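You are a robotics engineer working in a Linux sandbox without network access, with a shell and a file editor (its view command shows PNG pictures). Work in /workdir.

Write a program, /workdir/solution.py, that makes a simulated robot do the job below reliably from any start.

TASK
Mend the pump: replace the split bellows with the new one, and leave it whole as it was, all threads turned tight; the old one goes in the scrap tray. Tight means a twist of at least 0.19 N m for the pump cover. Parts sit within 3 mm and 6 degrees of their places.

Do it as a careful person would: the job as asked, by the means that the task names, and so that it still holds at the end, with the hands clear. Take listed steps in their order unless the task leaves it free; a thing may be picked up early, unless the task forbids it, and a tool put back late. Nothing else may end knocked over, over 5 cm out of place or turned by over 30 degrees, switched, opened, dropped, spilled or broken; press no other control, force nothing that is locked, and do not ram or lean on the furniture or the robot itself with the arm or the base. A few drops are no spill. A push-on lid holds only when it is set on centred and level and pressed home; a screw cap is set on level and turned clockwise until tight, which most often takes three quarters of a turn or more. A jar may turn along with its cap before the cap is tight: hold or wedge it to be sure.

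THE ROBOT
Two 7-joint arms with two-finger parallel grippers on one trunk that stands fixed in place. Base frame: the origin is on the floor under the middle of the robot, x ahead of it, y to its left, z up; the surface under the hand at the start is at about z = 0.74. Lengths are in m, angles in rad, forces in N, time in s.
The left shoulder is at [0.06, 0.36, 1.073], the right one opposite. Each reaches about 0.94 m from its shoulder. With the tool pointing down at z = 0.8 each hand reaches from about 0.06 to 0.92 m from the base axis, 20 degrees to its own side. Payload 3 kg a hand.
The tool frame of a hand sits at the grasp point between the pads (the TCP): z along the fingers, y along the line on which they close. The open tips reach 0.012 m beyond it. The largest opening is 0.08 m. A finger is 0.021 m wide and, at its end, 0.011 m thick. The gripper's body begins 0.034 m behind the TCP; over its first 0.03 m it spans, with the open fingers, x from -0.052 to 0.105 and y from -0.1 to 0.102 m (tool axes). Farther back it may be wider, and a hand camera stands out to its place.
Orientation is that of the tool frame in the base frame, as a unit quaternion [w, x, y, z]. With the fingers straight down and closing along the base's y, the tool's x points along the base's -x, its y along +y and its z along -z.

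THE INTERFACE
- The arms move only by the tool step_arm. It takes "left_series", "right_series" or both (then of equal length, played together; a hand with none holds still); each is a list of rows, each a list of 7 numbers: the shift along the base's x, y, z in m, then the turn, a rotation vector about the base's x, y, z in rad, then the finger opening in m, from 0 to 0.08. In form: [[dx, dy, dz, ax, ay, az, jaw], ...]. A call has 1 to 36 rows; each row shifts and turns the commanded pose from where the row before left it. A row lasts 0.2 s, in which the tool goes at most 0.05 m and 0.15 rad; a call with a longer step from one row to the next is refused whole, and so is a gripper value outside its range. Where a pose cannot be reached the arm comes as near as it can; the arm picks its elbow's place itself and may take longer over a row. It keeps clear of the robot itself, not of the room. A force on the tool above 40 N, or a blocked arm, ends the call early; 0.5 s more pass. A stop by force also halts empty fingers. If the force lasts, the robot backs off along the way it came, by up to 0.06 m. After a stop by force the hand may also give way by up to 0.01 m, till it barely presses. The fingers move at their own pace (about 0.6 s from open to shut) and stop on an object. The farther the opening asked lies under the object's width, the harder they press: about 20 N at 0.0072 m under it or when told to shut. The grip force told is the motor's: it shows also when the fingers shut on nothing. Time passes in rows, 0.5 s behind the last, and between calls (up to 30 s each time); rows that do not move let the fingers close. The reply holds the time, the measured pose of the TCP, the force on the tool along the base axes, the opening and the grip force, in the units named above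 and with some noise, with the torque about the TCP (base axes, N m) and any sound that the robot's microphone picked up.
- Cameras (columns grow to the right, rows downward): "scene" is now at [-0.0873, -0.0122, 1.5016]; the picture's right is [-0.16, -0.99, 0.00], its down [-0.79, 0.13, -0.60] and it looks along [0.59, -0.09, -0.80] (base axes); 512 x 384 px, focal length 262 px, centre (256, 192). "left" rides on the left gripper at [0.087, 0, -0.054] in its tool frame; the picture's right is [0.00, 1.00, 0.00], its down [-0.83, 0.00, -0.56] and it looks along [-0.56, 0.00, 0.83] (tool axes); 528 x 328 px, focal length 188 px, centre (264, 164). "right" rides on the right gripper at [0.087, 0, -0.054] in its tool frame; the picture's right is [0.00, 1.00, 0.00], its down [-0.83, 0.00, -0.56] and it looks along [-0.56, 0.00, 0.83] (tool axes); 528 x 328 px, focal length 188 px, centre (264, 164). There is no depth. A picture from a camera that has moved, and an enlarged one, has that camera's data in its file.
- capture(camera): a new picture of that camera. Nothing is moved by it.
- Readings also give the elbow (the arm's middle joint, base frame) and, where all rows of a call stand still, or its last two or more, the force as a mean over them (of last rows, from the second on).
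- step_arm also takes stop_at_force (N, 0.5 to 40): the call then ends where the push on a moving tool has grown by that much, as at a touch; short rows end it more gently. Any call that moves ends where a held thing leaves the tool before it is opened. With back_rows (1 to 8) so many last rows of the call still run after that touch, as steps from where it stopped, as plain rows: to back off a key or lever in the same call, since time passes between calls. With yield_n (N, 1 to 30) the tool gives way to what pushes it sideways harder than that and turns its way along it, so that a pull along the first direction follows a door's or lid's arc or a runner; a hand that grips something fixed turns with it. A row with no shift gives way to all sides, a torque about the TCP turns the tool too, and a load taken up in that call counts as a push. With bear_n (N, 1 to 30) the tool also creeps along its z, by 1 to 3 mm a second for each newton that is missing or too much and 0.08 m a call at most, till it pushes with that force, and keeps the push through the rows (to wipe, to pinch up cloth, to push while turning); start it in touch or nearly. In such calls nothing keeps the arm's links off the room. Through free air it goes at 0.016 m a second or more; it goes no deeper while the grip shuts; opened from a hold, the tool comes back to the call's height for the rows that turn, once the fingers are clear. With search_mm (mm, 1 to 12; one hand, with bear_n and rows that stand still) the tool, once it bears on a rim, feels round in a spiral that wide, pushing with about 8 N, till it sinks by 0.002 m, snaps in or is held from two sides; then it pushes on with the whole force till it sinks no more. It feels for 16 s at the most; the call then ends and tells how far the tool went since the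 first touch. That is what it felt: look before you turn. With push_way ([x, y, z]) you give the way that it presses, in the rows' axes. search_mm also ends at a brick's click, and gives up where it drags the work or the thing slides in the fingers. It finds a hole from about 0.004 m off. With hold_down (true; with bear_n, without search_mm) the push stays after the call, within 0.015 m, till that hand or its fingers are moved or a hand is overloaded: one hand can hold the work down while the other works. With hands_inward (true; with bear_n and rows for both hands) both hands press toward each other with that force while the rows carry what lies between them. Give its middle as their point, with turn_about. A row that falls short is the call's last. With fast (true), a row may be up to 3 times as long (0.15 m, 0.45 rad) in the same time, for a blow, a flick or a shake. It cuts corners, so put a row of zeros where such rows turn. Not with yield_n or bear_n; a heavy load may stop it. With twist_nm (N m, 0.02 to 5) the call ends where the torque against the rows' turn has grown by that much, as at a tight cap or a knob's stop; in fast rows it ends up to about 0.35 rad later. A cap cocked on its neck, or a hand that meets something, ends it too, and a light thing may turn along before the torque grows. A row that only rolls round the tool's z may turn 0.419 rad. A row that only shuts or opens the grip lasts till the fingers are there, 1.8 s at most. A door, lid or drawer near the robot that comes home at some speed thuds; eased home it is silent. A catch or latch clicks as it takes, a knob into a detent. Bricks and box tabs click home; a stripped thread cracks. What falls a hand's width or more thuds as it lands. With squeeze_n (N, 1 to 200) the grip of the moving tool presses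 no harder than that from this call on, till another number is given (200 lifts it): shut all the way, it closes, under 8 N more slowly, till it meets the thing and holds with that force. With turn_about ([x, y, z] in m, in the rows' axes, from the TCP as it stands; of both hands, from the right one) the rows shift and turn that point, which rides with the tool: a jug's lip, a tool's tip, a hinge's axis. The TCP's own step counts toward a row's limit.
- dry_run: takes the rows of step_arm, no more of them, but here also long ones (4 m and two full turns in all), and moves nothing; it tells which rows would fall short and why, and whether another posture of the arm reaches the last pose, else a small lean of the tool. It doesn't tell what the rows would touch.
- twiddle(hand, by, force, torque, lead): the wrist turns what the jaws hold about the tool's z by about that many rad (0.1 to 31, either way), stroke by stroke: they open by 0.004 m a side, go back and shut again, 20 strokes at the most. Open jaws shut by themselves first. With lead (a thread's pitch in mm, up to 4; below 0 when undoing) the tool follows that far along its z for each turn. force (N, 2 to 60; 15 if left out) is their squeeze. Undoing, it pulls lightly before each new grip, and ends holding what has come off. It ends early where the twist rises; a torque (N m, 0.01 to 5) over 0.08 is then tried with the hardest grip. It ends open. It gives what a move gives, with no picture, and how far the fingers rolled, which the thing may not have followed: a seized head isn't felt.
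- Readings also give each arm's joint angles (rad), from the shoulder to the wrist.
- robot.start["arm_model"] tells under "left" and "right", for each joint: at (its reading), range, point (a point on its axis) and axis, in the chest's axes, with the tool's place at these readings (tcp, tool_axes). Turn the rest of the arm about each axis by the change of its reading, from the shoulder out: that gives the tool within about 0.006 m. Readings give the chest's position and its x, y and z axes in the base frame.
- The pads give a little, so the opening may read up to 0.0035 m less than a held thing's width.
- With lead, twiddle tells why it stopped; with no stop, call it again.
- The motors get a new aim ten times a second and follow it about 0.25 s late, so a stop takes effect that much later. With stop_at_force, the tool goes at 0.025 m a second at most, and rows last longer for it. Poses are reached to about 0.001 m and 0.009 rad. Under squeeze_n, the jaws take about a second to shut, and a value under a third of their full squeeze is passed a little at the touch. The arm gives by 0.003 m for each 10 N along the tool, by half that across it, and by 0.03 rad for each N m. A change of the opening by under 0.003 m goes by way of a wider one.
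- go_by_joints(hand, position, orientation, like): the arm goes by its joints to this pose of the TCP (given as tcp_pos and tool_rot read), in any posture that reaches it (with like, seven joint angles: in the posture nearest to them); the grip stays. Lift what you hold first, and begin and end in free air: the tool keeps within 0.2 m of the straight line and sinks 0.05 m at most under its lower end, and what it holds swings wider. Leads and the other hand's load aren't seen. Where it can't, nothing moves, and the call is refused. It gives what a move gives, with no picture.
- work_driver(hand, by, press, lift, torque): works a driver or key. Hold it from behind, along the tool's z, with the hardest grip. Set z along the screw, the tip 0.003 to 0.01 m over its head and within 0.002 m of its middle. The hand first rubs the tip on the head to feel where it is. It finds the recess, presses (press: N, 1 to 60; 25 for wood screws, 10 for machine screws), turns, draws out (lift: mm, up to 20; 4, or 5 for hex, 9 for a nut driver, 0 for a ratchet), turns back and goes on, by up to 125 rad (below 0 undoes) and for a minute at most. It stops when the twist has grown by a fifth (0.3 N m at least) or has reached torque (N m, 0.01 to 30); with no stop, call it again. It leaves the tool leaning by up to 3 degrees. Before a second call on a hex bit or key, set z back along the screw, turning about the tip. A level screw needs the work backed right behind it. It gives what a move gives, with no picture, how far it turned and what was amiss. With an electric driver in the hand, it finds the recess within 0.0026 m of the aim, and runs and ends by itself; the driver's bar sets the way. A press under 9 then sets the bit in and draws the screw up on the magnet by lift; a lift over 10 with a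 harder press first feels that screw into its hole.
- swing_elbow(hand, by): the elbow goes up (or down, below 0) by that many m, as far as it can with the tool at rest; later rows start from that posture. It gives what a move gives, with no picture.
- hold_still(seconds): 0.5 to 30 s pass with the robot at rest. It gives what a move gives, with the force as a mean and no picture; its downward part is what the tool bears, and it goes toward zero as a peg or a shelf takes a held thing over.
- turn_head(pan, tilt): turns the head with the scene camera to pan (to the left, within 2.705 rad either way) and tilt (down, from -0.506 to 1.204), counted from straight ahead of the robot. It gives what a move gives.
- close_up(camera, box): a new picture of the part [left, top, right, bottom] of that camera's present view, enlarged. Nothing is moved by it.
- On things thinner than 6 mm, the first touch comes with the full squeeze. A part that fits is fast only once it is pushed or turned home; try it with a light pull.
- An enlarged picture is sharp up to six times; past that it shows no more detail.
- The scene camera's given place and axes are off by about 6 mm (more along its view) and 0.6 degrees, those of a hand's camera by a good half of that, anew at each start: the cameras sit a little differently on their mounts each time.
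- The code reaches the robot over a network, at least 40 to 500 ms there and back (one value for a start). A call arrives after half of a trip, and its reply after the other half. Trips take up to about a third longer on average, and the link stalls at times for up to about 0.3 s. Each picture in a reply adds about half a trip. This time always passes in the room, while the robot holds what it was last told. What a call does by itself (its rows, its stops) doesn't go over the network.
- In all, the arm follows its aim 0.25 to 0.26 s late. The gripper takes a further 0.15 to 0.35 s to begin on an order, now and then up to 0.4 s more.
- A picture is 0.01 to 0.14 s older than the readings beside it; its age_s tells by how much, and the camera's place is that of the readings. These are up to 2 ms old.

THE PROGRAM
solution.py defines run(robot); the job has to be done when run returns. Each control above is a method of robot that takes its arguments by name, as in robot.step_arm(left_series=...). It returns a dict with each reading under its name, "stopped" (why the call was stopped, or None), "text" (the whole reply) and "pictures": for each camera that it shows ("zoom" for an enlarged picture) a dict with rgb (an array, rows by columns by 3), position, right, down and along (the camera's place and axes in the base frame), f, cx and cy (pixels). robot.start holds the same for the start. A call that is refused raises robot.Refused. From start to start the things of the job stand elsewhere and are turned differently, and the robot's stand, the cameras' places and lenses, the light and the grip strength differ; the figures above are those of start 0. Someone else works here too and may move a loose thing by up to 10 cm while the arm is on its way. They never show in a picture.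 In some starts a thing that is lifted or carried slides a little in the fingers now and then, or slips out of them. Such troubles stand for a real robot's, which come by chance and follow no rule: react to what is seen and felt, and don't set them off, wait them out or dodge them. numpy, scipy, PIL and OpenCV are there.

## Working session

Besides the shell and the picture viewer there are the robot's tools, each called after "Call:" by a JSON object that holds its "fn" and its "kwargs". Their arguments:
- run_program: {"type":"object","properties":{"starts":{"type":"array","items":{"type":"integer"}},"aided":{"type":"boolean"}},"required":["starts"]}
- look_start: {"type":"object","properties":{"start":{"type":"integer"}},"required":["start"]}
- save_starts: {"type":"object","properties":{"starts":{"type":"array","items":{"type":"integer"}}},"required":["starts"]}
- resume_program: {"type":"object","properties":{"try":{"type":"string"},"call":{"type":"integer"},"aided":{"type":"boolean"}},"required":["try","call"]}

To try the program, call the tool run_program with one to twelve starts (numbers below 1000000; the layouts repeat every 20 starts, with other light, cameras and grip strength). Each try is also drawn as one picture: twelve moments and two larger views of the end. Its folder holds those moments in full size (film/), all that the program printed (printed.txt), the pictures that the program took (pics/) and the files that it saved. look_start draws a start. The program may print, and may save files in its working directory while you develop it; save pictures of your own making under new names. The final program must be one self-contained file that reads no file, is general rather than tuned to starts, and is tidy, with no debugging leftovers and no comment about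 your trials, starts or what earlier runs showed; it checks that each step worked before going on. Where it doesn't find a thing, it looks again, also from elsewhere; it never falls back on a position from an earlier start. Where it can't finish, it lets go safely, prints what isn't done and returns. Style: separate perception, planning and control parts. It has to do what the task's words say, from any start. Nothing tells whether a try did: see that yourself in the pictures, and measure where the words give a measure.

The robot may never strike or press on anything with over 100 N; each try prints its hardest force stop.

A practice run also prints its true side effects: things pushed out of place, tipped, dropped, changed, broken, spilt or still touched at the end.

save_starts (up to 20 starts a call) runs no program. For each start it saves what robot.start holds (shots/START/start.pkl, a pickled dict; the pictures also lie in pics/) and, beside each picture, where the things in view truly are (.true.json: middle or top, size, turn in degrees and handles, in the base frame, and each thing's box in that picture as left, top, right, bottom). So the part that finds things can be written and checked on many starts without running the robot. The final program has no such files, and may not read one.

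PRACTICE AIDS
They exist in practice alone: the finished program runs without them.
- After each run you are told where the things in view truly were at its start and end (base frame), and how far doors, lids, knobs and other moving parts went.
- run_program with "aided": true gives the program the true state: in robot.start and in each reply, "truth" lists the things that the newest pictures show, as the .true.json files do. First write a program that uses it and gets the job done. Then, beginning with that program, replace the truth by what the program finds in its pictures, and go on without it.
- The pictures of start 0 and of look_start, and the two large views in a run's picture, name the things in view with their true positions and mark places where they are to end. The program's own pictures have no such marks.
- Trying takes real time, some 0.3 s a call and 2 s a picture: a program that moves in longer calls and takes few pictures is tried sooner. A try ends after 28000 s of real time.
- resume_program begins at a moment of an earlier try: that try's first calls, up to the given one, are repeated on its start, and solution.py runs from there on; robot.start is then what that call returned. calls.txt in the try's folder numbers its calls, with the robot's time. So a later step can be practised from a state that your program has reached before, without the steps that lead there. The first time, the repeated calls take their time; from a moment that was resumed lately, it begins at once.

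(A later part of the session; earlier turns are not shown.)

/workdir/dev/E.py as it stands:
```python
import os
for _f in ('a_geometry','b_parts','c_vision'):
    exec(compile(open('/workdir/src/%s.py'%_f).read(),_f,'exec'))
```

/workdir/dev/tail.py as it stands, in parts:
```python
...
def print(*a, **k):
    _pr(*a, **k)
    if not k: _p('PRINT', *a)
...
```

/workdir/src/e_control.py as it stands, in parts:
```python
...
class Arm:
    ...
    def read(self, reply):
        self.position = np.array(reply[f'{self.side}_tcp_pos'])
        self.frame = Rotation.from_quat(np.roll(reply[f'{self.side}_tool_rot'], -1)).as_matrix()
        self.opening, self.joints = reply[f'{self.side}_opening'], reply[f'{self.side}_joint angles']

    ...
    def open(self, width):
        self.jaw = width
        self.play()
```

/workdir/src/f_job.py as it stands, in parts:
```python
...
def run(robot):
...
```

```bash
cd /workdir; cat src/d_planning.py src/e_control.py
```

```text
# ======================================================================================================================
# Planning
# ======================================================================================================================

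REACH = 0.77  # from the shoulder, with the fingers down
LEAN = 0.93  # the most that the fingers lean from the vertical
ROOM = 6 * MM  # wanted between the hand and other things
SPINS = [rotation(UP * angle) for angle in np.arange(24) * np.pi / 12]
TILE = 0.065  # half the width of what one picture of a search covers

# Where each part is best laid, from the middle of the mat: the flat ones on the side away from the pump.
PARKING = {COVER: (0.07, -0.055), PLATE: (-0.07, -0.07), BUTTON: (0.085, 0.055), VALVE: (0.0, 0.035),
           SPRING: (-0.075, 0.035), OLD_BELLOWS: (0.0, 0.08)}

Load = namedtuple('Load', 'part hold grip')  # a part in the hand, where the pads take it, its pose in the tool frame
Plan = namedtuple('Plan', 'position frame load')


class Bench:
    """What is known of the things on the bench."""

    def __init__(self, pump, mat, tray, new_bellows):
        self.housing, self.mat, self.tray = Body(HOUSING, pump.foot), mat, tray
        self.fixtures = [body.moved(pump.foot) for body in FIXTURES]
        self.height = pump.foot[2] - STAND.height
        self.parts = {part: self.seat(part) for part in (OLD_BELLOWS, *STACK)}
        self.parts[COVER], self.parts[NEW_BELLOWS] = self.seat(COVER).moved(-THREAD * UP), new_bellows
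        self.left_end = max(tray.foot[1], new_bellows.foot[1])  # so far the bench is known to go
        self.homes = {part: mat.foot + mat.frame @ [*place, 0] for part, place in PARKING.items()}
        self.homes[NEW_BELLOWS] = new_bellows.foot

    def seat(self, part):
        return Body(part.shape, self.housing.at(part.seat))

    def bodies(self, *but):
        """All things but the given parts and bodies."""
        parts = [body for part, body in self.parts.items() if part not in but]
        return [body for body in (self.housing, self.tray, *self.fixtures, *parts) if body not in but]

    def in_pump(self, body):
        return flat_distance(body.middle, self.housing.foot) < HOUSING.radius

    def in_tray(self, body):
        local = body.relative(self.tray.foot, self.tray.frame)
        return (np.all(np.abs(local.filling()[:, :2]) < TRAY.outer) and local.lowest < TRAY.floor + 4 * MM
                and abs(body.settled().tilt - body.tilt) < 0.2)

    def on_thread(self, cover):
        return np.linalg.norm(cover.foot - self.seat(COVER).foot) < THREAD + 4 * MM and cover.tilt < 0.2

    def thread_depth(self):
        return self.seat(COVER).foot[2] - self.parts[COVER].foot[2]

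    def is_parked(self, part):
        body = self.parts[part]
        return (body.tilt < 0.1 and flat_distance(body.middle, self.housing.foot) > 0.11
                and flat_distance(body.middle, self.tray.foot) > 0.09 and body.lowest < self.height + 6 * MM)

    def is_seated(self, part):
        body, seat = self.parts[part], self.seat(part)
        play, tilt = (1.5 * MM, 0.02) if part.shape in (BELLOWS, COVER.shape) else (2.5 * MM, 0.06)
        return (flat_distance(body.middle, seat.middle) < play and abs(body.middle[2] - seat.middle[2]) < 2 * MM
                and body.tilt < tilt)

    def highest(self):
        return max(body.highest for body in self.bodies())

    def travel_height(self):
        """For the TCP of an empty hand."""
        return max(self.height + 0.125, self.highest() + 0.03)

    def carry_height(self, load, first, last):
        """For the TCP, so that hand and load clear everything while the tool turns from one frame to the other."""
        turn = rotation_vector(last @ first.T)
        frames = [rotation(turn * share) @ first for share in np.linspace(0, 1, 5)]
        lowest = min(min(load.grip.carried(0, frame).lowest, (hand_points(load.hold.opening) @ frame[2]).min())
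                     for frame in frames)
        return self.highest() + 14 * MM - lowest

    def clearance(self, plan):
        """The least distance between the open hand and the other things, at the pose and backed off from it.

        It is nil where something else stands between the fingers.
        """
        hold = plan.load.hold
        points = hand_points(hold.opening)
        points = plan.position + np.vstack([points, points - standoff(plan.load) * UP]) @ plan.frame.T
        if points[:, 2].min() < self.height + MM:
            return 0.0
        tips = grid(span(0.0105, 0.011), np.arange(hold.width, hold.opening, 4 * MM) / 2, [0.012])
        closing, gaps = plan.position + np.vstack([tips, tips * [1, -1, 1]]) @ plan.frame.T, [ROOM]
        for body in self.bodies(plan.load.part):
            if body.contains(closing).any():
                return 0.0
            near = np.linalg.norm(points - body.middle, axis=1) < body.shape.radius + body.shape.height + ROOM
            gaps.extend(body.distance(points[near]))
        return min(gaps)

    def free_places(self, part, arms, roomy):
        """Places for the part that all these arms reach, best first: near its home, and if asked far from all things."""
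        steps = span(0.4, 0.01)
        points = at_height(self.housing.foot, self.height) + grid(steps, steps, [0])
        radius = max(part.shape.radius, 0.03)
        inset = MAT.inner - np.abs((points - self.mat.foot) @ self.mat.frame)[:, :2] - radius - 0.015
        between = (points[:, 1] > self.mat.foot[1]) & (points[:, 1] < self.left_end)
        usable = (inset[:, 0] > 0) & ((inset[:, 1] > 0) | between)
        usable |= flat_distance(points, self.homes[NEW_BELLOWS]) < 0.025
        for arm in arms:
            usable &= flat_distance(points, arm.shoulder) < REACH
        points = points[usable]
        gap = np.min([body.distance(points + 2 * MM * UP) for body in self.bodies(part)], axis=0) - radius
        cost = (flat_distance(points, self.homes[part]) + 3 * np.maximum(0.03 + 0.1 * roomy - gap, 0)
                + 3 * np.maximum(0.18 + 0.07 * roomy - flat_distance(points, self.housing.foot), 0))
        places = []
        for index in np.argsort(cost):
            if gap[index] > 0.012 and all(flat_distance(points[index], place) > 0.04 for place in places):
                places.append(points[index])
        return places

    def search_areas(self, part):
        """Where to look for a lost part, nearest first, each place with the heights and tilts that it may have there."""
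        centre, lost = at_height(self.housing.foot, self.height), self.parts[part].middle
        tilts, rests = span(np.pi / 2, 0.22) + np.pi / 2, np.unique(part.shape.rests)
        if part is SPRING:
            tilts, rests = tilts[tilts < 1.6], rests[rests < 1.6]
        tiles = centre + grid([-1, 0, 1], np.arange(-4, 4), [0]) * 2 * TILE
        areas = [(centre, self.housing.foot[2] + np.array([0.006, 0.028, 0.048]), tilts)]
        areas += [(tile, [self.height], rests) for tile in tiles]
        areas += [(tile, [self.height + 5 * MM], tilts) for tile in tiles]
        return sorted(areas, key=lambda area: flat_distance(area[0], lost) + 0.2 * (area[2] is tilts) / len(area[1]))


def finger_points(inner, outer, edges_only=False):
    """Points in the room that the two fingers take as their faces go from one opening to another, in the tool frame."""
    half = np.array([0.0105, (outer - inner) / 4 + 0.0055, 0.023])
    points = grid(*(span(size, 3 * MM) for size in half))
    borders = np.isclose(np.abs(points), half)
    points += [0, inner / 2 + half[1], -0.011]
    points[:, 1] += 0.3 * (0.012 - points[:, 2]) * (points[:, 1] == points[:, 1].max())
    points = points[borders.sum(axis=1) >= 2 * edges_only]
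    return np.vstack([points, points * [1, -1, 1]])


@lru_cache(None)
def hand_points(opening):
    """Points on the fingers, the gripper's body and the camera, in the tool frame."""
    across = span(0.102, 0.015)
    box_and_camera = [(-0.052, -0.044), (-0.052, -0.065), (0.055, -0.05), (0.078, -0.036), (0.096, -0.047),
                      (0.106, -0.062)]
    return np.vstack([finger_points(opening, opening, True), grid(span(0.032, 0.016), across, [-0.034]),
                      grid([-0.032, 0.032], across, [-0.05, -0.07, -0.1]),
                      *(grid([x], span(0.03, 0.015), [z]) for x, z in box_and_camera)])


def standoff(load):
    """How far the hand has to back off until its fingers are clear of the part."""
    return 0.022 - load.grip.lowest


def is_usual(load):
    return load.hold is load.part.holds[0] and load.grip.tilt > np.pi - 0.45


def squared(load, grip):
    """The load with a grip that has been seen, as the pads square and centre it between them."""
    axis = load.grip.axis if load.hold.along else unit(grip.axis * [1, 0, 1])
    grip = grip.moved(0, rotation_vector(turning(grip.axis, axis)))
    return load._replace(grip=grip.moved(-Y * grip.at(load.hold.contact[2])[1]))


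def ways_down(load):
    """Which ways in the tool frame can point up as the load is put on a flat bench, each with its cost.

    It is best if the part stands at once; else if it drops to its foot; else if it comes to rest nearer to that.
    """
    shape, grip = load.part.shape, load.grip
    leans = span(LEAN, 0.07)[:, None]
    ups = np.vstack([grip.axis, *(np.sin(leans) * way - np.cos(leans) * UP for way in (X, Y))])
    tilts = np.arccos(np.clip(ups @ grip.axis, -1, 1))
    clear = (hand_points(load.hold.opening) @ ups.T).min(axis=0) > ups @ grip.foot - depth(shape, tilts) + 1.5 * MM
    rests = shape.settled(tilts + 0.15)
    costs = 3 * rests + 2 * np.abs(tilts - rests) + 0.2 * np.arccos(np.minimum(-ups[:, 2], 1))
    usable = np.flatnonzero(clear & (-ups[:, 2] > np.cos(LEAN) - 1e-6))
    return [(costs[i], ups[i]) for i in usable[np.argsort(costs[usable])]]


@lru_cache(None)
def loads_for(part):
    """The ways to hold the part, each with its cost: the usual ones, and others for a part that has fallen."""
    loads = []
    for lean in (0.0, 0.35, -0.35):
        frame = rotation(Y * lean) @ DOWN
        grip = Body(part.shape, -frame[:, 2] * (part.grip + 0.01 * abs(lean)), frame)
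        loads.append((abs(lean), Load(part, part.holds[0], grip)))
    for hold in part.holds[1:]:
        swept = np.vstack([finger_points(hold.width + 5 * MM, hold.opening), hand_points(hold.opening)])
        for spin, lean, x, z in grid([0, np.pi], np.arange(19) * np.pi / 18, [-7.5, 0, 7.5], [1, 5, 9]):
            frame = rotation(UP * spin) @ rotation(Y * lean) @ hold.axes
            load = Load(part, hold, Body(part.shape, np.array([x, 0, z]) * MM - frame @ hold.contact, frame))
            ways = ways_down(load) if load.grip.distance(swept).min() > 1.2 * MM else []
            if ways:
                righting = ways[0][0] * (0.1 if part is OLD_BELLOWS else 1)
                loads.append((1 + righting + 0.03 * (abs(x) + z), load))
    return loads


def ranked(bench, options, yaw_range):
    """Of plans with their costs, those in which the hand touches nothing, best first."""
    queue = [(cost + 0.1 * abs(heading(plan.frame)) + 0.3 * (1 + plan.frame[2, 2]), False, index, plan)
             for index, (cost, plan) in enumerate(options)
             if yaw_range[0] < heading(plan.frame) < yaw_range[1] and -plan.frame[2, 2] > np.cos(LEAN) - 1e-6]
    heapq.heapify(queue)
    while queue:
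        cost, checked, index, plan = heapq.heappop(queue)
        if checked:
            yield plan
        elif (room := bench.clearance(plan)) > MM:
            heapq.heappush(queue, (cost + 100 * (ROOM - room), True, index, plan))


def pick_options(part, body):
    for end in [body, body.flipped()] if part is SPRING else [body]:
        level = unit(np.cross(UP, end.axis)) if np.sin(end.tilt) > 0.15 else turning(UP, end.axis) @ Y
        axes = np.column_stack([np.cross(level, end.axis), level, end.axis])
        for cost, load in loads_for(part):
            for spin in SPINS:
                frame = axes @ spin @ load.grip.frame.T
                yield cost, Plan(end.foot - frame @ load.grip.foot, frame, load)


def put_options(load, place, upright):
    """A part that cannot be stood up is laid crosswise, as the hand can then lean either way to take it again."""
    for cost, up in [(0.0, load.grip.axis)] if upright else ways_down(load):
        level = turning(DOWN @ up, UP) @ DOWN
        for frame in (spin @ level for spin in SPINS):
            body = load.grip.carried(0, frame)
            lengthwise = abs(body.axis[0]) * (body.shape.settled(body.tilt) > 0)
            yield cost + 0.5 * lengthwise, Plan(place - at_height(body.foot, body.lowest), frame, load)


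# ======================================================================================================================
# Control
# ======================================================================================================================

HEAVY = 1.4  # N; more than any one part weighs, less than the pump


class Arm:
    """One arm with its gripper: its readings, and the pose that it was last told to take."""

    def __init__(self, robot, side):
        self.robot, self.side = robot, side
        model = robot.start['arm_model'][side]
        self.shoulder, self.wrist_range = np.add(robot.start['chest position'], model['point'][0]), model['range'][6]
        self.rest = np.array([0.42, 0.49 * np.sign(self.shoulder[1]), 1.05])
        self.read(robot.start)
        self.aim, self.aim_frame, self.jaw = self.position, self.frame, 0.08
        self.rest_joints, self.misses = None, []

    def read(self, reply):
        self.position = np.array(reply[f'{self.side}_tcp_pos'])
        self.frame = Rotation.from_quat(np.roll(reply[f'{self.side}_tool_rot'], -1)).as_matrix()
        self.opening, self.joints = reply[f'{self.side}_opening'], reply[f'{self.side}_joint angles']

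    def reaches(self, *points):
        other_hand = self.rest * [1, -1, 1]
        return all(flat_distance(point, self.shoulder) < REACH and flat_distance(point, other_hand) > 0.26
                   for point in points)

    def yaw_range(self):
        """The turns about the vertical, counted from DOWN, that the wrist allows hereabouts."""
        straight = self.joints[6] + heading(self.frame)
        return max(straight - self.wrist_range[1] + 0.2, -3.05), min(straight - self.wrist_range[0] - 0.2, 3.05)

    def first_yaw(self, stroke):
        """Where a turn of the wrist by this much can begin."""
        lowest, highest = self.yaw_range()
        return float(np.clip(0.0, lowest, highest - stroke))

    def rows(self, shift, turn, step, turn_step):
        count = max(1, int(np.ceil(max(np.linalg.norm(shift) / step, np.linalg.norm(turn) / turn_step))))
        return [[float(value) for value in (*shift / count, *turn / count, self.jaw)]] * count

    def play(self, shift=0 * UP, turn=0 * UP, step=0.04, turn_step=0.13, pause=0, **options):
        """Shifts and turns the tool in even rows; returns why it was stopped, if it was."""
        rows = self.rows(shift, turn, step, turn_step) + [[0.0] * 6 + [self.jaw]] * pause
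        for first in range(0, len(rows), 36):
            reply = self.robot.step_arm(**{f'{self.side}_series': rows[first:first + 36]}, **options)
            self.read(reply)
            if reply['stopped']:
                break
        if reply['stopped'] and "on the row's line" in reply['text']:
            self.aim = self.aim + unit(shift) * ((self.position - self.aim) @ unit(shift))
        elif reply['stopped'] or 'out of reach' in reply['text']:
            self.aim, self.aim_frame = self.position, self.frame
        else:
            self.aim, self.aim_frame = self.aim + shift, rotation(turn) @ self.aim_frame
        return reply['stopped']

    def move(self, position, frame=None, step=0.04):
        """A move through free air."""
        turn = 0 * UP if frame is None else rotation_vector(frame @ self.aim_frame.T)
        if np.linalg.norm(position - self.aim) < 0.2 * MM and np.linalg.norm(turn) < 0.002:
            return
        stopped = self.play(position - self.aim, turn, step, pause=1)
        if stopped:
            raise Trouble(f'the {self.side} arm was stopped: {stopped}')
        if np.linalg.norm(position - self.position) > 0.012:
            self.misses.append((position, self.frame))
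            raise Trouble(f'the {self.side} arm does not reach {np.round(position, 3)}')

    def misses_at(self, position, frame):
        """How often something has gone wrong at about this pose."""
        return sum(flat_distance(position, where) < 0.1 and np.linalg.norm(rotation_vector(frame @ how.T)) < 0.4
                   for where, how in self.misses)

    def can_take(self, position, frame):
        """Whether the arm can come down to this pose, and has some lean to spare there."""
        above = at_height(position, self.aim[2])
        rows = self.rows(above - self.aim, rotation_vector(frame @ self.aim_frame.T), 0.05, 0.2)
        rows += self.rows(position - above, 0 * UP, 0.05, 1) + self.rows(0 * UP, 0.25 * np.cross(frame[:, 2], UP), 1, 1)
        return 'every row is in reach' in self.robot.dry_run(**{f'{self.side}_series': rows[:36]})['text']

    def settle(self, position, tolerance=0.5 * MM):
        """Takes out what the last move has left between the measured position and this one."""
        for _ in range(5):
            error = position - self.position
            if np.abs(error * [1, 1, 0.5]).max() < tolerance:
                break
            self.move(self.aim + 0.7 * error)

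    def rise(self, z, step=0.04):
        if self.aim[2] < z:
            self.move(at_height(self.aim, z), step=step)

    def travel(self, position, frame, height):
        """Goes to a pose; unless it is nearly there, by way of this height at least."""
        if flat_distance(position, self.aim) > 0.02 or np.linalg.norm(rotation_vector(frame @ self.aim_frame.T)) > 0.2:
            self.rise(height)
            self.move(at_height(position, max(position[2], height)), frame)
        self.move(position, frame)

    def back_off(self, distance):
        self.move(self.aim - self.aim_frame[:, 2] * distance, step=0.012)

    def go_home(self):
        """Goes out of the way, into the posture that it had there the first time."""
        self.travel(self.rest, DOWN, BENCH_HEIGHT + 0.2)
        if self.rest_joints is None:
            self.rest_joints = self.joints
        elif np.abs(np.subtract(self.joints, self.rest_joints)).max() > 0.4:
            with suppress(self.robot.Refused):
                self.read(self.robot.go_by_joints(hand=self.side, position=self.rest.tolist(), orientation=[0, 0, 1, 0],
                                                  like=list(self.rest_joints)))

    def feel(self, shift, force, step):
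        """Shifts the tool until it touches something; returns whether it did."""
        stopped = self.play(shift, step=step, stop_at_force=force)
        if stopped and 'left the' in stopped:
            raise Trouble(stopped)
        return bool(stopped)

    def comes_free(self):
        """Tries what it holds with a light pull, and sets it back if more than one part's weight hangs on."""
        stopped = self.play(8 * MM * UP, step=0.004)
        if -self.robot.hold_still(seconds=1.5)[f'{self.side}_mean force'][2] > HEAVY:
            self.move(self.aim - 8 * MM * UP, step=0.002)
            return False
        return not stopped

    def roll(self, angle):
        stopped = self.play(turn=UP * angle, turn_step=0.4) if abs(angle) > 0.01 else None
        if stopped:
            raise Trouble(f'the {self.side} wrist was stopped: {stopped}')

    def close(self, force):
        self.jaw = 0.0
        self.play(squeeze_n=force)

    def open(self, width):
        self.jaw = width
        self.play()
```

```bash
cd /workdir; cat src/f_job.py
```

```text
# ======================================================================================================================
# The job
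# ======================================================================================================================

STROKE = 3.0  # of the wrist on the cover
TIGHT = 0.3  # N m; the cover needs 0.19
BINDING = 1.0  # N m; the cover is not turned back harder
ATTEMPTS = 8


class Mender:
    def __init__(self, robot):
        self.robot = robot
        self.right, self.left = Arm(robot, 'right'), Arm(robot, 'left')
        self.cameras = {arm: HandCamera(robot, arm) for arm in (self.right, self.left)}
        self.scene = Camera(robot, 'scene')
        self.arm, self.bench = self.right, None
        self.load, self.last_seen = None, None  # what the working arm holds, and where that was last seen

    def steps(self):
        steps = [('find the pump, the mat, the tray and the new bellows', lambda: self.persist(self.survey)),
                 ('unscrew the cover', lambda: self.persist(self.unscrew))]
        steps += [(f'take the {part.name} off', partial(self.take_off, part)) for part in STACK[:0:-1]]
        steps += [('put the split bellows in the scrap tray', self.scrap)]
        steps += [(f'put the {part.name} in', partial(self.put_in, part)) for part in STACK]
        return steps + [('screw the cover tight', lambda: self.persist(self.tighten)),
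                        ('see that the split bellows still lies in the tray', self.scrap)]

    def persist(self, attempt, remedy=None):
        """Repeats an attempt until it tells of success, with the remedy in between."""
        trouble = None
        for count in range(ATTEMPTS):
            try:
                if trouble:
                    self.recover()
                if count and remedy:
                    remedy()
                if attempt():
                    return self.arm.misses.clear()
                trouble = None
            except Trouble as error:
                trouble = error
                print(f'Once more: {trouble}.')
        raise Stuck(trouble or f'{ATTEMPTS} attempts were in vain')

    # ---- Getting to know the bench

    def survey(self):
        for arm in (self.left, self.right):
            arm.go_home()
        pump = self.spot_pump()
        mat, tray, bellows = (self.spot(name, shape, pump) for name, shape in
                              (('mat', MAT), ('scrap tray', TRAY), (NEW_BELLOWS.name, BELLOWS)))
        self.arm.travel(pump.top + 0.13 * UP, DOWN, pump.top[2] + 0.13)
        near = measure(self.cameras[self.arm].close_up(pump.top, 0.11), [pump], 0.04, [])
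        if near.body is None:
            raise Trouble('the hand camera does not see the pump')
        exact = self.calibrate_on(Body(CLOSED_PUMP, at_height(near.body.foot, pump.foot[2])), [])
        self.scene.offset = self.scene.offset + (pump.foot - exact.foot) * [1, 1, 0]
        self.bench = Bench(exact, *(body.moved(exact.foot - pump.foot) for body in (mat, tray, bellows)))
        return True

    def spot_pump(self):
        poses = tiled([Body(CLOSED_PUMP, [0.6, 0, BENCH_HEIGHT + STAND.height])], 0.6, 0.1)
        for pan in (-0.1, -0.6, 0.4):
            self.robot.turn_head(pan=pan, tilt=0.9)
            for guess in scan(self.scene.capture(), poses, 0.1, [], count=5, coarseness=1):
                if measure(self.scene.close_up(guess.top, 0.2), [guess], 0.02, []).support >= SEEN:
                    return guess
        raise Trouble('the pump is not to be seen')

    def spot(self, name, shape, pump):
        """Finds a thing on the bench near the pump with the scene camera."""
        poses = tiled(Body(shape, at_height(pump.foot, BENCH_HEIGHT)).spun(), 0.45, 0.15)
        for aside in (0.0, 0.2, -0.2, 0.35, -0.35):
            centre = pump.foot + aside * Y
            if aside:
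                self.robot.turn_head(pan=float(np.arctan2(centre[1], centre[0])), tilt=0.9)
                self.scene.capture()
            view = self.scene.close_up(centre, 0.3 if aside else 0.36)
            fit = best_fit(view, scan(view, poses, 0.15, [pump], count=3, coarseness=2.2), [pump])
            if fit.body and best_fit(view, [fit.body], [pump], (X, Y, UP)).support >= SEEN:
                return fit.body
        raise Trouble(f'the {name} is not to be seen')

    def calibrate_on(self, body, others):
        """Looks at the body from five poses to learn the errors of the hand's camera; returns its true place."""
        arm, camera = self.arm, self.cameras[self.arm]
        arm.jaw = 0.08
        arm.travel(body.top + 0.13 * UP, DOWN, body.top[2] + 0.08)
        yaw, lean = arm.first_yaw(STROKE), rotation(-0.5 * np.sign(arm.shoulder[1]) * X)
        poses = [(0.13, DOWN), (0.08, lean @ DOWN)]
        poses += [(height, rotation(UP * (yaw + turn)) @ DOWN) for height, turn in ((0.04, 0), (0.07, 1.5), (0.06, 3))]
        views = []
        for height, frame in poses:
            arm.move(body.top - frame[:, 2] * height, frame)
            views.append(camera.close_up(body.top - 0.01 * UP, 0.075))
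        arm.roll(-heading(arm.aim_frame))
        exact = camera.learn(views, body, others)
        if not camera.calibrated:
            raise Trouble(f'the {arm.side} camera could not be calibrated')
        return exact

    # ---- Looking

    def arm_for(self, *places):
        """The arm that reaches all these places, or else the one nearer to the first."""
        for arm in (self.right, self.left):
            if arm.reaches(*places):
                return arm
        return min((self.right, self.left), key=lambda arm: flat_distance(places[0], arm.shoulder))

    def use(self, arm):
        """Changes hands."""
        if arm is not self.arm:
            self.arm.go_home()
            self.arm = arm
        if not self.cameras[arm].calibrated and arm.reaches(self.bench.housing.foot):
            self.calibrate_on(self.bench.housing, list(self.bench.parts.values()))

    def hover(self, body, shift=0 * UP):
        """Brings the empty hand over the body, or as near as it reaches."""
        arm, height = self.arm, max(body.highest + 0.06, self.bench.travel_height()) + shift[2]
        way = (body.middle + shift - arm.shoulder) * [1, 1, 0]
        arm.travel(at_height(arm.shoulder + unit(way) * np.clip(np.linalg.norm(way), 0.33, REACH), height), DOWN, height)

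    def in_view(self, *but):
        """The things that may hide something from the hand's camera."""
        return self.bench.bodies(*but) + ([self.held()] if self.load else [])

    def close_up(self, body, least=0.038):
        return self.cameras[self.arm].close_up(body.middle, max(body.shape.radius + 0.011, least))

    def find(self, part):
        """Looks for the part where it is thought to be, then all around; returns it as it is now."""
        bench, believed, others = self.bench, self.bench.parts[part], self.in_view(part)
        self.hover(believed)
        view = self.close_up(believed)
        fit = measure(view, believed.spun(), 0.012, others)
        if fit.support < SEEN + 0.1 and bench.in_pump(believed):
            fit = best(fit, measure(view, bench.seat(part).spun(), 0.012, others))
        body = fit.body if fit.support >= SEEN and not overlaps(fit.body, others) else self.search(part)
        bench.parts[part] = body.flipped() if part is SPRING and body.tilt > np.pi / 2 else body
        if bench.in_pump(body):
            self.note_shifts(part)
        return bench.parts[part]

    def note_shifts(self, part):
        """The housing has play between its pegs, and the bellows in the housing."""
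        bench = self.bench
        view, others = self.close_up(bench.housing.moved(0.025 * UP)), self.in_view(bench.housing)
        fit = best_fit(view, scan(view, [bench.housing], 4 * MM, others), others, turns=())
        if fit.support >= SEEN:
            bench.housing = fit.body
        if part is PLATE and bench.in_pump(bench.parts[NEW_BELLOWS]):
            fit = measure(view, [bench.parts[NEW_BELLOWS]], 4 * MM, self.in_view(NEW_BELLOWS))
            if fit.support >= SEEN:
                bench.parts[NEW_BELLOWS] = fit.body

    def search(self, part):
        """Looks all over the bench and into the pump; what looks like the part is checked from two more sides."""
        others, likeliest = self.in_view(part), Fit(None, SEEN)
        for place, heights, tilts in self.bench.search_areas(part):
            area = Body(HOUSING, at_height(place, np.mean(heights) - HOUSING.height / 2))
            self.use(self.arm_for(place))
            self.hover(area, 0.07 * UP)
            view = self.close_up(area, TILE + part.shape.radius + 0.01)
            poses = [pose for z in heights for pose in tumbled(part.shape, at_height(place, z), tilts)]
            for guess in sightings(part, view, poses, TILE, others)[:2]:
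                views = []
                for shift in np.array([[-0.015, -0.025, 0.02], [0.015, 0.025, 0.02]]):
                    self.hover(guess, shift)
                    views.append(self.close_up(guess, part.shape.radius + 0.025))
                fit = measure_twice(views, guess, others)
                if fit.support >= SEEN and could_be(part, views[0], fit.body, others):
                    likeliest = best(fit, likeliest)
                if likeliest.support >= SURE:
                    return likeliest.body
        if likeliest.body is None:
            raise Stuck(f'the {part.name} is not to be found')
        self.use(self.arm_for(likeliest.body.middle))
        self.hover(likeliest.body)
        return likeliest.body

    def find_tray(self):
        bench, hand = self.bench, self.cameras[self.arm]
        for camera, half in ((hand, 0.02), (self.scene, 0.15), (hand, 0.15)):
            view, others = camera.close_up(bench.tray.middle, half + 0.1), self.in_view(bench.tray)
            poses = [bench.tray] if half < 0.05 else tiled(bench.tray.spun(), half, 0.05)
            fit = best_fit(view, scan(view, poses, min(half, 0.05), others, coarseness=3), others)
            if fit.support >= SEEN:
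                bench.tray = fit.body
                return
        raise Trouble('the scrap tray is not to be found')

    def sight(self, part, body):
        """The part, which should be right before the fingers as this body."""
        poses = Body(part.near, body.foot, body.frame).spun()
        fit = measure(self.close_up(body, 0.024), poses, 5 * MM, self.in_view(part))
        if fit.support < part.near.faintest:
            raise Trouble(f'the {part.name} is not before the fingers')
        return fit.body

    def check_load(self):
        """Measures how the part lies in the fingers now; returns whether it could be made out."""
        if self.arm.opening < self.load.hold.width / 2:
            raise Trouble(f'the {self.load.part.name} is no longer in the hand')
        fit = measure_held(self.close_up(self.held(), 0.024), self.held(), self.arm.frame)
        if fit.support < self.load.part.near.faintest:
            return False
        self.note_load(self.load, fit.body)
        return True

    def note_load(self, load, body):
        self.load, self.last_seen = squared(load, body.relative(self.arm.position, self.arm.frame)), body

    def held(self):
        return self.load.grip.carried(self.arm.position, self.arm.frame)

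    # ---- Handling

    def choose(self, options):
        """The best plan that the arm can follow, if there is one."""
        arm, refused = self.arm, []
        for plan in ranked(self.bench, options, arm.yaw_range()):
            position, frame, _ = plan
            plain = arm.reaches(position) and np.allclose(frame, DOWN, atol=0.1)
            if arm.misses_at(position, frame) > plain or any(np.allclose(frame, other, atol=0.05) for other in refused):
                continue
            if plain or arm.can_take(position, frame):
                return plan
            refused.append(frame)
        return None

    def pick(self, part):
        """Takes hold of the part, which has just been found, and lifts it."""
        arm, plan = self.arm, self.choose(pick_options(part, self.bench.parts[part]))
        if plan is None:
            arm.misses.clear()
            raise Trouble(f'the {arm.side} hand cannot get at the {part.name}')
        try:
            self.grasp(*plan)
        except Trouble:
            arm.misses.append((plan.position, plan.frame))
            raise
        self.lift(plan.frame)

    def grasp(self, planned, frame, load):
        """Closes the fingers on the part, with a look from above it and another from between the fingers."""
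        arm, part = self.arm, load.part
        body, way = load.grip.carried(planned, frame), frame[:, 2] * standoff(load)
        arm.jaw = load.hold.opening
        arm.travel(planned - way, frame, arm.aim[2])
        seen = self.sight(part, body)
        position = planned + (seen.middle - body.middle) * [1, 1, 0]
        arm.settle(position - way, 1.5 * MM)
        touched = arm.feel(position - arm.position, 6, 0.005 if is_usual(load) else 0.002)
        if touched and np.linalg.norm(position - arm.position) > 3 * MM:
            raise Trouble(f'the fingers touched something on the way to the {part.name}')
        seen = self.sight(part, seen)
        arm.settle(planned + np.maximum(seen.middle - body.middle, [-1, -1, 0]), 0.7 * MM)
        arm.close(part.squeeze)
        self.note_load(load, seen)
        del self.bench.parts[part]
        if abs(arm.opening - load.hold.width) > 3.5 * MM or (part is COVER and not arm.comes_free()):
            self.let_go()
            raise Trouble(f'the {part.name} could not be taken up')

    def lift(self, frame):
        """Raises the load until it clears everything on the bench, also as the tool turns to this frame."""
        for _ in range(3):
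            height = self.bench.carry_height(self.load, self.arm.aim_frame, frame)
            if height - self.arm.aim[2] < 3 * MM:
                break
            self.arm.rise(height, step=0.015)
            self.check_load()

    def carry(self, place):
        """Brings the load over the place; returns whether its pose in the fingers is known."""
        self.lift(DOWN)
        height = self.bench.carry_height(self.load, self.arm.aim_frame, DOWN)
        self.arm.move(at_height(place - DOWN @ self.load.grip.foot, height), DOWN, 0.03)
        return self.check_load()

    def lower(self, place, entry, mouth=None):
        """Lowers the load, by way of the mouth of its guide if it has one; returns how far over the place it stops."""
        arm, plan = self.arm, self.choose(put_options(self.load, place, upright=mouth is not None))
        if plan is None:
            return np.inf
        position, frame, (part, _, grip) = plan
        foot, above = position + frame @ grip.foot, position[2] + entry + 3 * MM
        arm.rise(self.bench.carry_height(self.load, arm.aim_frame, frame) - 3 * MM)
        arm.move(at_height(position, max(arm.aim[2], above)), frame, 0.03)
        touched = arm.aim[2] > above + 2 * MM and arm.feel((above - arm.position[2]) * UP, 3, 0.005)
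        for over, start, end in ((foot if mouth is None else mouth, entry + 3 * MM, entry / 2), (foot, entry / 2, -5 * MM)):
            if not touched:
                arm.settle(at_height(over, foot[2] + start) - arm.frame @ grip.foot)
                touched = arm.feel((end - start) * UP, 3, 0.002)
        if not touched:
            raise Trouble(f'there is nothing under the {part.name} where it should stand')
        return self.held().foot[2] - foot[2]

    def let_go(self):
        load, body = self.load, self.held()
        self.arm.open(load.hold.opening)
        self.bench.parts[load.part], self.load = Body(load.part.shape, body.foot, body.frame).settled(), None
        self.arm.back_off(standoff(load))

    def park(self, arms):
        """Puts the load on a free place that these arms reach: upright, as far as the grip allows."""
        part = self.load.part
        for place in self.bench.free_places(part, arms, roomy=not is_usual(self.load))[:ATTEMPTS]:
            self.carry(place)
            standing = Body(part.shape, place)
            view = self.cameras[self.arm].close_up(place, part.shape.radius + 0.03)
            if looks_empty(view, standing, self.in_view()) and self.lower(place, 8 * MM) < 6 * MM:
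                return self.let_go()
        raise Trouble(f'there is no free place for the {part.name}')

    def recover(self):
        """After trouble: notes a load that has fallen, parks one that is still held, and backs the hand off."""
        arm = self.arm
        arm.play()
        if not self.load:
            arm.back_off(0.035)
        elif arm.opening > self.load.hold.width / 2:
            self.park([arm])
        else:
            part, self.load = self.load.part, None
            self.bench.parts[part] = Body(part.shape, at_height(self.last_seen.middle, self.bench.housing.highest))
            arm.open(part.holds[0].opening)
        arm.rise(self.bench.travel_height() if self.bench else BENCH_HEIGHT + 0.2)

    def transfer(self, part, destination, deliver, is_done):
        """One attempt to move a part, unless it is where it belongs; returns whether it is seen to be there."""
        self.use(self.arm_for(self.bench.parts[part].middle, destination))
        body = self.find(part)
        if is_done():
            return True
        if self.arm is not self.arm_for(body.middle, destination):
            return False
        self.pick(part)
        if self.arm.reaches(destination):
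            deliver()
        else:
            self.park([self.left, self.right])
        self.find(part)
        return is_done()

    # ---- The steps

    def take_off(self, part):
        def loosen():
            if self.bench.on_thread(self.find(COVER)):
                self.unscrew()

        self.persist(partial(self.transfer, part, self.bench.homes[part], lambda: self.park([self.arm]),
                             partial(self.bench.is_parked, part)), loosen if part is COVER else None)

    def scrap(self):
        bench = self.bench

        def deliver():
            for _ in range(3):
                place = bench.tray.foot
                self.carry(place)
                self.find_tray()
                if flat_distance(place, bench.tray.foot) < 0.03:
                    break
            if self.lower(bench.tray.at(TRAY.floor), 8 * MM) > 6 * MM:
                raise Trouble('the split bellows did not go down into the tray')
            self.let_go()

        def is_done():
            if flat_distance(bench.parts[OLD_BELLOWS].middle, bench.tray.foot) > 0.15:
                return False
            self.find_tray()
            return bench.in_tray(bench.parts[OLD_BELLOWS])

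        self.persist(lambda: self.transfer(OLD_BELLOWS, bench.tray.foot, deliver, is_done))

    def put_in(self, part):
        bench = self.bench

        def deliver():
            if not is_usual(self.load):
                return self.park([self.arm])
            mouth = (bench.parts[GUIDES[part]] if part in GUIDES else bench.housing).top
            if not self.carry(mouth):
                raise Trouble(f'it is not clear how the {part.name} lies in the fingers')
            if self.lower(bench.seat(part).foot, part.entry, mouth) > part.entry - 4 * MM:
                raise Trouble(f'the {part.name} did not go in')
            self.let_go()

        def start_over():
            """Stands the part on the bench, and sees that the one under it has not been disturbed."""
            self.take_off(part)
            self.put_in(STACK[STACK.index(part) - 1])

        self.persist(partial(self.transfer, part, bench.housing.foot, deliver, partial(bench.is_seated, part)),
                     None if part is NEW_BELLOWS else start_over)

    def stroke(self, turn, **options):
        """Takes the cover by its collar and turns it along its thread; returns the turn made and why it stopped."""
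        arm, cover, hold = self.arm, self.bench.parts[COVER], COVER.holds[0]
        arm.move(cover.at(COVER.grip))
        arm.settle(cover.at(COVER.grip), 0.7 * MM)
        arm.close(40)
        if abs(arm.opening - hold.width) > 3.5 * MM:
            arm.open(hold.opening)
            raise Trouble('the fingers did not close on the collar of the cover')
        before = arm.frame
        stopped = arm.play(UP * PITCH * turn / (2 * np.pi), UP * turn, **options)
        made, loose = rotation_vector(arm.frame @ before.T)[2], self.bench.seat(COVER).foot[2]
        height = np.clip(cover.foot[2] + PITCH * made / (2 * np.pi), loose - THREAD, loose)
        self.bench.parts[COVER] = Body(cover.shape, at_height(cover.foot, height))
        arm.open(hold.opening)
        arm.move(arm.aim + 3 * MM * UP)
        return made, stopped

    def reach_for_cover(self, turn):
        """Brings the open fingers beside the cover's collar, with the wrist so far on from where its range begins."""
        arm, cover = self.arm, self.find(COVER)
        if not self.bench.on_thread(cover):
            raise Trouble('the cover is not on the housing')
        arm.jaw = COVER.holds[0].opening
        yaw = arm.first_yaw(STROKE)
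        arm.move(cover.top + 0.02 * UP)
        arm.roll(yaw + turn)
        if arm.feel(cover.at(COVER.grip + 3 * MM) - arm.aim, 6, 0.005):
            raise Trouble('the fingers touched something on the way to the cover')

    def leave_cover(self):
        """Takes the hand off the cover, and looks how that sits now."""
        self.arm.move(self.arm.aim + 0.02 * UP)
        self.arm.roll(-heading(self.arm.aim_frame))
        self.find(COVER)

    def unscrew(self):
        """Turns the cover back. One that has caught in the thread's mouth binds, unless it is first turned on a little."""
        caught = self.bench.thread_depth() < 1.5 * MM
        self.reach_for_cover(1.0 if caught else 0.0)
        if caught:
            self.stroke(-1.0, turn_step=0.1, twist_nm=TIGHT)
        for _ in range(3):
            made, stopped = self.stroke(STROKE, turn_step=0.25, twist_nm=BINDING)
            if stopped:
                break
            self.arm.roll(-made)
        self.leave_cover()
        return not stopped and self.bench.thread_depth() < 1.5 * MM

    def tighten(self):
        """Screws the cover down until the twist rises, and rises again at once; it must then sit at the thread's end."""
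        self.reach_for_cover(STROKE)
        rose = tight = False
        for _ in range(6):
            made, stopped = self.stroke(-STROKE, turn_step=0.1, twist_nm=TIGHT)
            rose, rose_before = 'torque grew' in (stopped or ''), rose
            if tight := rose and rose_before and abs(made) < 0.4:
                break
            self.arm.roll(-made)
        self.leave_cover()
        if self.bench.thread_depth() > THREAD - 1.5 * MM and self.bench.parts[COVER].tilt < 0.04:
            return tight
        self.persist(self.unscrew)
        self.take_off(COVER)
        self.put_in(BUTTON)
        self.put_in(COVER)
        return False

    def withdraw(self):
        """Puts down what is held, as well as may be, and takes the hand away."""
        try:
            self.recover()
        except (Trouble, self.robot.Refused) as trouble:
            print(f'The hand could not be cleared as planned: {trouble}.')
            if self.load:
                self.arm.play(UP * (BENCH_HEIGHT - self.arm.aim[2]), step=0.003, stop_at_force=3)
                self.arm.open(self.load.hold.opening)
        self.arm.play(UP * max(BENCH_HEIGHT + 0.2 - self.arm.aim[2], 0))
        self.arm.play(self.arm.rest - self.arm.aim, rotation_vector(DOWN @ self.arm.aim_frame.T))


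def run(robot):
    mender = Mender(robot)
    steps = mender.steps()
    try:
        while steps:
            steps[0][1]()
            steps.pop(0)
        print('The pump is mended.')
    except (Stuck, robot.Refused) as reason:
        print(f'Gave up: {reason}. Not done: {"; ".join(name for name, _ in steps)}.')
    mender.withdraw()
```

```bash
cd /workdir; ls; ls dev; cat dev/build.sh dev/buildx.sh dev/tail.py dev/x_drop.py; cat dev/drop.cfg; cat dev/sub.py
```

```text
__pycache__
all_scene.png
dev
m1.png
m2.png
pics
r_button.png
r_cover.png
r_housing.png
r_new.png
r_plate.png
r_spring.png
r_valve.png
runs
shots
solution.py
src
start0
E.py
a1.py
build.sh
buildx.sh
colours.py
common.py
data.py
drift.py
drop.cfg
e1.py
e10.py
e11.py
e2.py
e3.py
e4.py
e5.py
e6.py
e7.py
e8.py
e9.py
eng.py
good_v1.py
lg.py
lib.py
mont.py
mounts.pkl
odd.py
ortho.py
pics.py
rel.py
seated.py
shapes.py
sights.py
src_v1
sub.py
sv.py
t1.py
t_bench.py
t_cal.py
t_cal2.py
t_loc.py
t_near.py
t_peg.py
t_ring.py
t_scene.py
t_sight.py
t_spring.py
t_spring2.py
t_spring3.py
t_spring4.py
t_spring5.py
tail.py
views.py
x_drop.py
x_pitch.py
x_torque.py
#!/bin/bash
cd /workdir
cat src/a_geometry.py src/b_parts.py src/c_vision.py src/d_planning.py src/e_control.py src/f_job.py > solution.py
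if [ "$1" != "final" ]; then cat dev/tail.py >> solution.py; fi
python3 -m py_compile solution.py && wc -l solution.py
#!/bin/bash
cd /workdir; dev/build.sh >/dev/null && cat dev/$1.py >> solution.py && python3 -m py_compile solution.py && wc -l solution.py


# DEV LOGGING
import time as _time, functools as _ft, pickle as _pk
_log = open('log.txt', 'w'); _S = {'n': 0, 'clock': 0, 'truth': None, 'views': 0}
def _p(*a):
    __import__('builtins').print('[%d %.0f]' % (_S['n'], _S['clock']), *a, file=_log, flush=True)
def _b(b):
    if b is None: return None
    return '(%.4f %.4f %.4f tilt %.1f)' % (*b.foot, np.degrees(b.tilt))
class _Rec:
    def __init__(s, r): s._r = r; s.start = r.start; s.Refused = r.Refused
    def __getattr__(s, k):
        f = getattr(s._r, k)
        def g(**kw):
            o = f(**kw); _S['n'] += 1; _S['clock'] = o.get('clock', _S['clock'])
            if o.get('truth'): _S['truth'] = o['truth']
            if k == 'close_up' and kw['camera'] != 'scene' and _S.get('m'):
                a = getattr(_S['m'], kw['camera']); c = _S['m'].cameras[a]; z = o['pictures']['zoom']
                d = (z['position'] - c.offset - a.position - a.frame @ CAMERA_PLACE) * 1000
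                if np.abs(d).max() > 0.4: _p('      arm moved on', np.round(d, 1))
            if k == 'dry_run': _p('DRY', o['text'][:200].replace('\n', ' | '))
            if k == 'step_arm':
                h = 'left' if 'left_series' in kw else 'right'
                extra = [l for l in o['text'].split('\n') if not l.startswith(('left_', 'right_', 'clock', 'chest', 'head pan', 'left joints allow', 'right joints allow', 'stops so far'))]
                F = np.linalg.norm(o[h + '_force'])
                if extra or F > 6: _p('   step', o[h + '_tcp_pos'], 'F', o[h + '_force'], 'T', o[h + '_wrist_torque'], 'op', o[h + '_opening'], ' | '.join(extra)[:260])
            return o
        return g
def _wrap(name, fmt):
    f = globals()[name]
    def g(*a, **k):
        t = _time.process_time(); r = f(*a, **k); _p('  ', name, fmt(r, *a), '%.1fs' % (_time.process_time() - t)); return r
    globals()[name] = g
_wrap('measure', lambda r, v, poses, *a: '%s sup %.2f d %s' % (_b(r.body), r.support, r.body and np.round((r.body.middle - poses[0].middle) * 1000, 1)))
_wrap('measure_held', lambda r, v, e, f: '%s sup %.2f slide %s' % (_b(r.body), r.support, r.body and np.round((r.body.middle - e.middle) * 1000, 1)))
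_wrap('looks_empty', lambda r, v, b, o: '%s %s' % (r, _b(b)))
_wrap('calibrate', lambda r, v, *a: '%s sup %.2f mount %s' % (_b(r.body), r.support, np.round(v[0].mount * 1000, 1)))
_pr = print
def print(*a, **k):
    _pr(*a, **k)
    if not k: _p('PRINT', *a)
def _wrapm(name, after=None):
    f = getattr(Mender, name)
    def g(self, *a, **k):
        _S['m'] = self; _p(name.upper(), *[x.name for x in a if isinstance(x, Part)], self.arm.side)
        try: r = f(self, *a, **k)
        except Trouble as t:
            _p('  TROUBLE in', name, t); raise
        if after: _p('   ->', name, after(self, r, *a))
        return r
    setattr(Mender, name, g)
def _truth(part):
    for t in _S['truth'] or []:
        if t['name'] == part.name and 'centre' in t: return 'truth', t['centre'], t['tilt']
for _n in ('take_off', 'put_in', 'scrap', 'recover', 'park'): _wrapm(_n)
_wrapm('search', lambda s, r, part: (np.round(r.middle, 4).tolist(), 'tilt %.0f' % np.degrees(r.tilt), _truth(part)))
_wrapm('find', lambda s, r, part: (np.round(r.middle, 4).tolist(), 'tilt %.0f' % np.degrees(r.tilt), _truth(part)))
_wrapm('pick', lambda s, r, part: ('op', s.arm.opening, 'hold', part.holds.index(s.load.hold), 'grip', _b(s.load.grip), 'rot', np.round(rotation_vector(s.arm.frame @ DOWN.T), 2).tolist()))
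_wrapm('lower', lambda s, r, place, *e: ('gap %.1f' % (r * 1000), 'off', np.round((s.held().foot - place)[:2] * 1000, 1).tolist(), 'tilt %.0f' % np.degrees(s.held().tilt), 'rot', np.round(rotation_vector(s.arm.frame @ DOWN.T), 2).tolist()))
_wrapm('stroke', lambda s, r, *a: (round(r[0], 2), r[1]))
_wrapm('tighten', lambda s, r: r); _wrapm('unscrew', lambda s, r: r)
_wrapm('find_tray', lambda s, r: _b(s.bench.tray))
_wrapm('survey', lambda s, r: [_b(b) for b in (s.bench.housing, s.bench.mat, s.bench.tray, s.bench.parts[NEW_BELLOWS])])
_wrap('sightings', lambda r, p, v, poses, *a: '%d poses at %s: %s' % (len(poses), np.round(poses[0].middle, 2), [_b(b) for b in r[:3]]))
_wrap('measure_twice', lambda r, *a: '%s sup %.2f colour %s' % (_b(r.body), r.support, r.body and np.round(colour_of(a[0][0], r.body, a[2]), 2)))
_sg = sightings
def sightings(part, view, poses, half, others):
    _pk.dump((part.name, view.rgb, view.f, view.centre, view.eye, view.axes, [(b.shape.opening, b.foot, b.frame) for b in view.foreground], [(p.name, b.foot, b.frame) for p, b in _S['m'].bench.parts.items()], _S['m'].bench.housing.foot, [(p.foot, p.frame) for p in poses], _truth(part)), open('sight_%d.pkl' % _S['n'], 'wb'))
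    return _sg(part, view, poses, half, others)
_cu = Mender.close_up
def _close_up(s, *a): _S['view'] = _cu(s, *a); return _S['view']
Mender.close_up = _close_up
_find = Mender.find
def _f2(s, part):
    r = _find(s, part); _p('    colour', part.name, colour_of(_S['view'], r, s.in_view(part)).tolist(), 'housing', _b(s.bench.housing)); return r
Mender.find = _f2
_run = run
def run(robot):
    _run(_Rec(robot)); _p('END')

# DEV: fault injection
_CH = float(open('/workdir/dev/drop.cfg').read().split()[0]); _WHO = open('/workdir/dev/drop.cfg').read().split()[1:]
_done = set(); _carry = Mender.carry
def _carry2(s, place):
    if 'rng' not in _S: _S['rng'] = np.random.default_rng(int(abs(s.robot.start['right_tcp_pos'][0] * 1e4 + s.robot.start['pictures']['scene']['position'][0] * 1e7)))
    rng, part, arm = _S['rng'], s.load.part, s.arm
    key = (part, bool(s.bench.in_pump(s.held())))
    if key not in _done and is_usual(s.load):
        _done.add(key); u, share = rng.random(2)
        if u < _CH and (not _WHO or any(w in part.name for w in _WHO)):
            s.lift(DOWN)
            shift = (place - s.held().foot) * [1, 1, 0]
            rows = [list(r) for r in arm.rows(shift, 0 * UP, 0.03, 1)]
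            k = int(share * (len(rows) - 0.01) - 0.5)
            for r in rows[k:]: r[6] = s.load.hold.width + 0.008
            _p('INJECT', part.name, 'from pump' if key[1] else 'from bench', 'row', k, 'of', len(rows))
            arm.read(s.robot.step_arm(**{arm.side + '_series': rows + [[0] * 6 + [rows[-1][6]]] * 4})); arm.aim = arm.position
            arm.play()
            raise Trouble('injected drop of the ' + part.name)
    return _carry(s, place)
Mender.carry = _carry2
1.0 bellows cover
def sub(p, old, new):
    s=open(p).read(); assert s.count(old)==1, (p, s.count(old), old); open(p,'w').write(s.replace(old,new))
def between(p, a, b, new):
    s=open(p).read(); i=s.index(a); j=s.index(b,i+1) if b else len(s); open(p,'w').write(s[:i]+new+s[j:])
G='src/a_geometry.py'; B='src/b_parts.py'; V='src/c_vision.py'; P='src/d_planning.py'; C='src/e_control.py'; J='src/f_job.py'; T='dev/tail.py'
```

```bash
cd /workdir; awk 'length>120 {print FILENAME":"FNR": "length}' src/*.py; cat dev/colours.py; python3 dev/colours.py 035 036
cat > /tmp/unused.py <<'E'
import ast,re,collections,subprocess
subprocess.run('cat src/[a-f]_*.py > /tmp/all.py',shell=True)
s=open('/tmp/all.py').read(); t=ast.parse(s)
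words=collections.Counter(re.findall(r'[A-Za-z_]\w*',s))
names=set()
for n in ast.walk(t):
    if isinstance(n,(ast.FunctionDef,ast.ClassDef)): names.add(n.name)
    if isinstance(n,ast.Name) and isinstance(n.ctx,ast.Store): names.add(n.id)
    if isinstance(n,ast.Attribute) and isinstance(n.ctx,ast.Store): names.add(n.attr)
    if isinstance(n,ast.alias): names.add((n.asname or n.name))
print('once:',[n for n in names if words[n]<2])
for f in ast.walk(t):
    if isinstance(f,ast.FunctionDef):
        st={n.id for n in ast.walk(f) if isinstance(n,ast.Name) and isinstance(n.ctx,ast.Store)}|{a.arg for a in f.args.args}
        ld={n.id for n in ast.walk(f) if isinstance(n,ast.Name) and isinstance(n.ctx,ast.Load)}
        u=st-ld-{'_','self'}
        if u: print(f.name,u)
loads={n.attr for n in ast.walk(t) if isinstance(n,ast.Attribute) and isinstance(n.ctx,ast.Load)}
print('attrs never read',{n.attr for n in ast.walk(t) if isinstance(n,ast.Attribute) and isinstance(n.ctx,ast.Store)}-loads)
E
python3 /tmp/unused.py
```

```text
src/b_parts.py:13: 150
src/b_parts.py:54: 135
src/c_vision.py:172: 124
src/c_vision.py:185: 121
src/c_vision.py:263: 123
src/c_vision.py:297: 121
src/d_planning.py:100: 121
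src/d_planning.py:121: 121
src/f_job.py:125: 121
src/f_job.py:295: 124
src/f_job.py:440: 123
src/f_job.py:454: 121
import re,sys,glob,numpy as np,collections
exec(open('/workdir/dev/E.py').read())
D=collections.defaultdict(list)
for f in sum((glob.glob('runs/%s*/log.txt'%a) for a in sys.argv[1:]),[]):
    for n,c in re.findall(r'colour ([a-z ]+) \[(.*?)\] housing',open(f).read()): D[n].append([float(x) for x in c.split(',')])
for p in (OLD_BELLOWS,*STACK):
    a=np.array(D[p.name]); m=np.median(a,axis=0); g=np.array([colour_gap(c,p.colour) for c in a]); g2=np.array([colour_gap(c,m) for c in a])
    print(p.name,len(a),m,'sum range',a.sum(1).min(),a.sum(1).max(),'gap now',np.percentile(g,[50,90,100]).round(3),'to median',np.percentile(g2,[50,90,100]).round(3))
split bellows 48 [141.5  108.75  66.25] sum range 199.0 652.5 gap now [0.027 0.052 0.091] to median [0.026 0.053 0.088]
new bellows 34 [156.75 140.   128.5 ] sum range 273.0 673.0 gap now [0.019 0.031 0.041] to median [0.02  0.033 0.039]
pressure plate 64 [99. 94. 92.] sum range 186.5 513.0 gap now [0.016 0.029 0.049] to median [0.016 0.028 0.05 ]
vent valve 64 [152.   103.    26.25] sum range 219.0 431.0 gap now [0.027 0.052 0.169] to median [0.025 0.056 0.172]
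valve spring 64 [112.75 103.    93.5 ] sum range 245.0 410.0 gap now [0.016 0.027 0.046] to median [0.016 0.027 0.046]
pump button 64 [193.  170.  142.5] sum range 387.0 746.0 gap now [0.015 0.028 0.063] to median [0.014 0.027 0.061]
pump cover 128 [34. 30. 26.] sum range 60.0 132.5 gap now [0.021 0.035 0.056] to median [0.019 0.032 0.05 ]
once: []
edges {'eye'}
attrs never read set()
```

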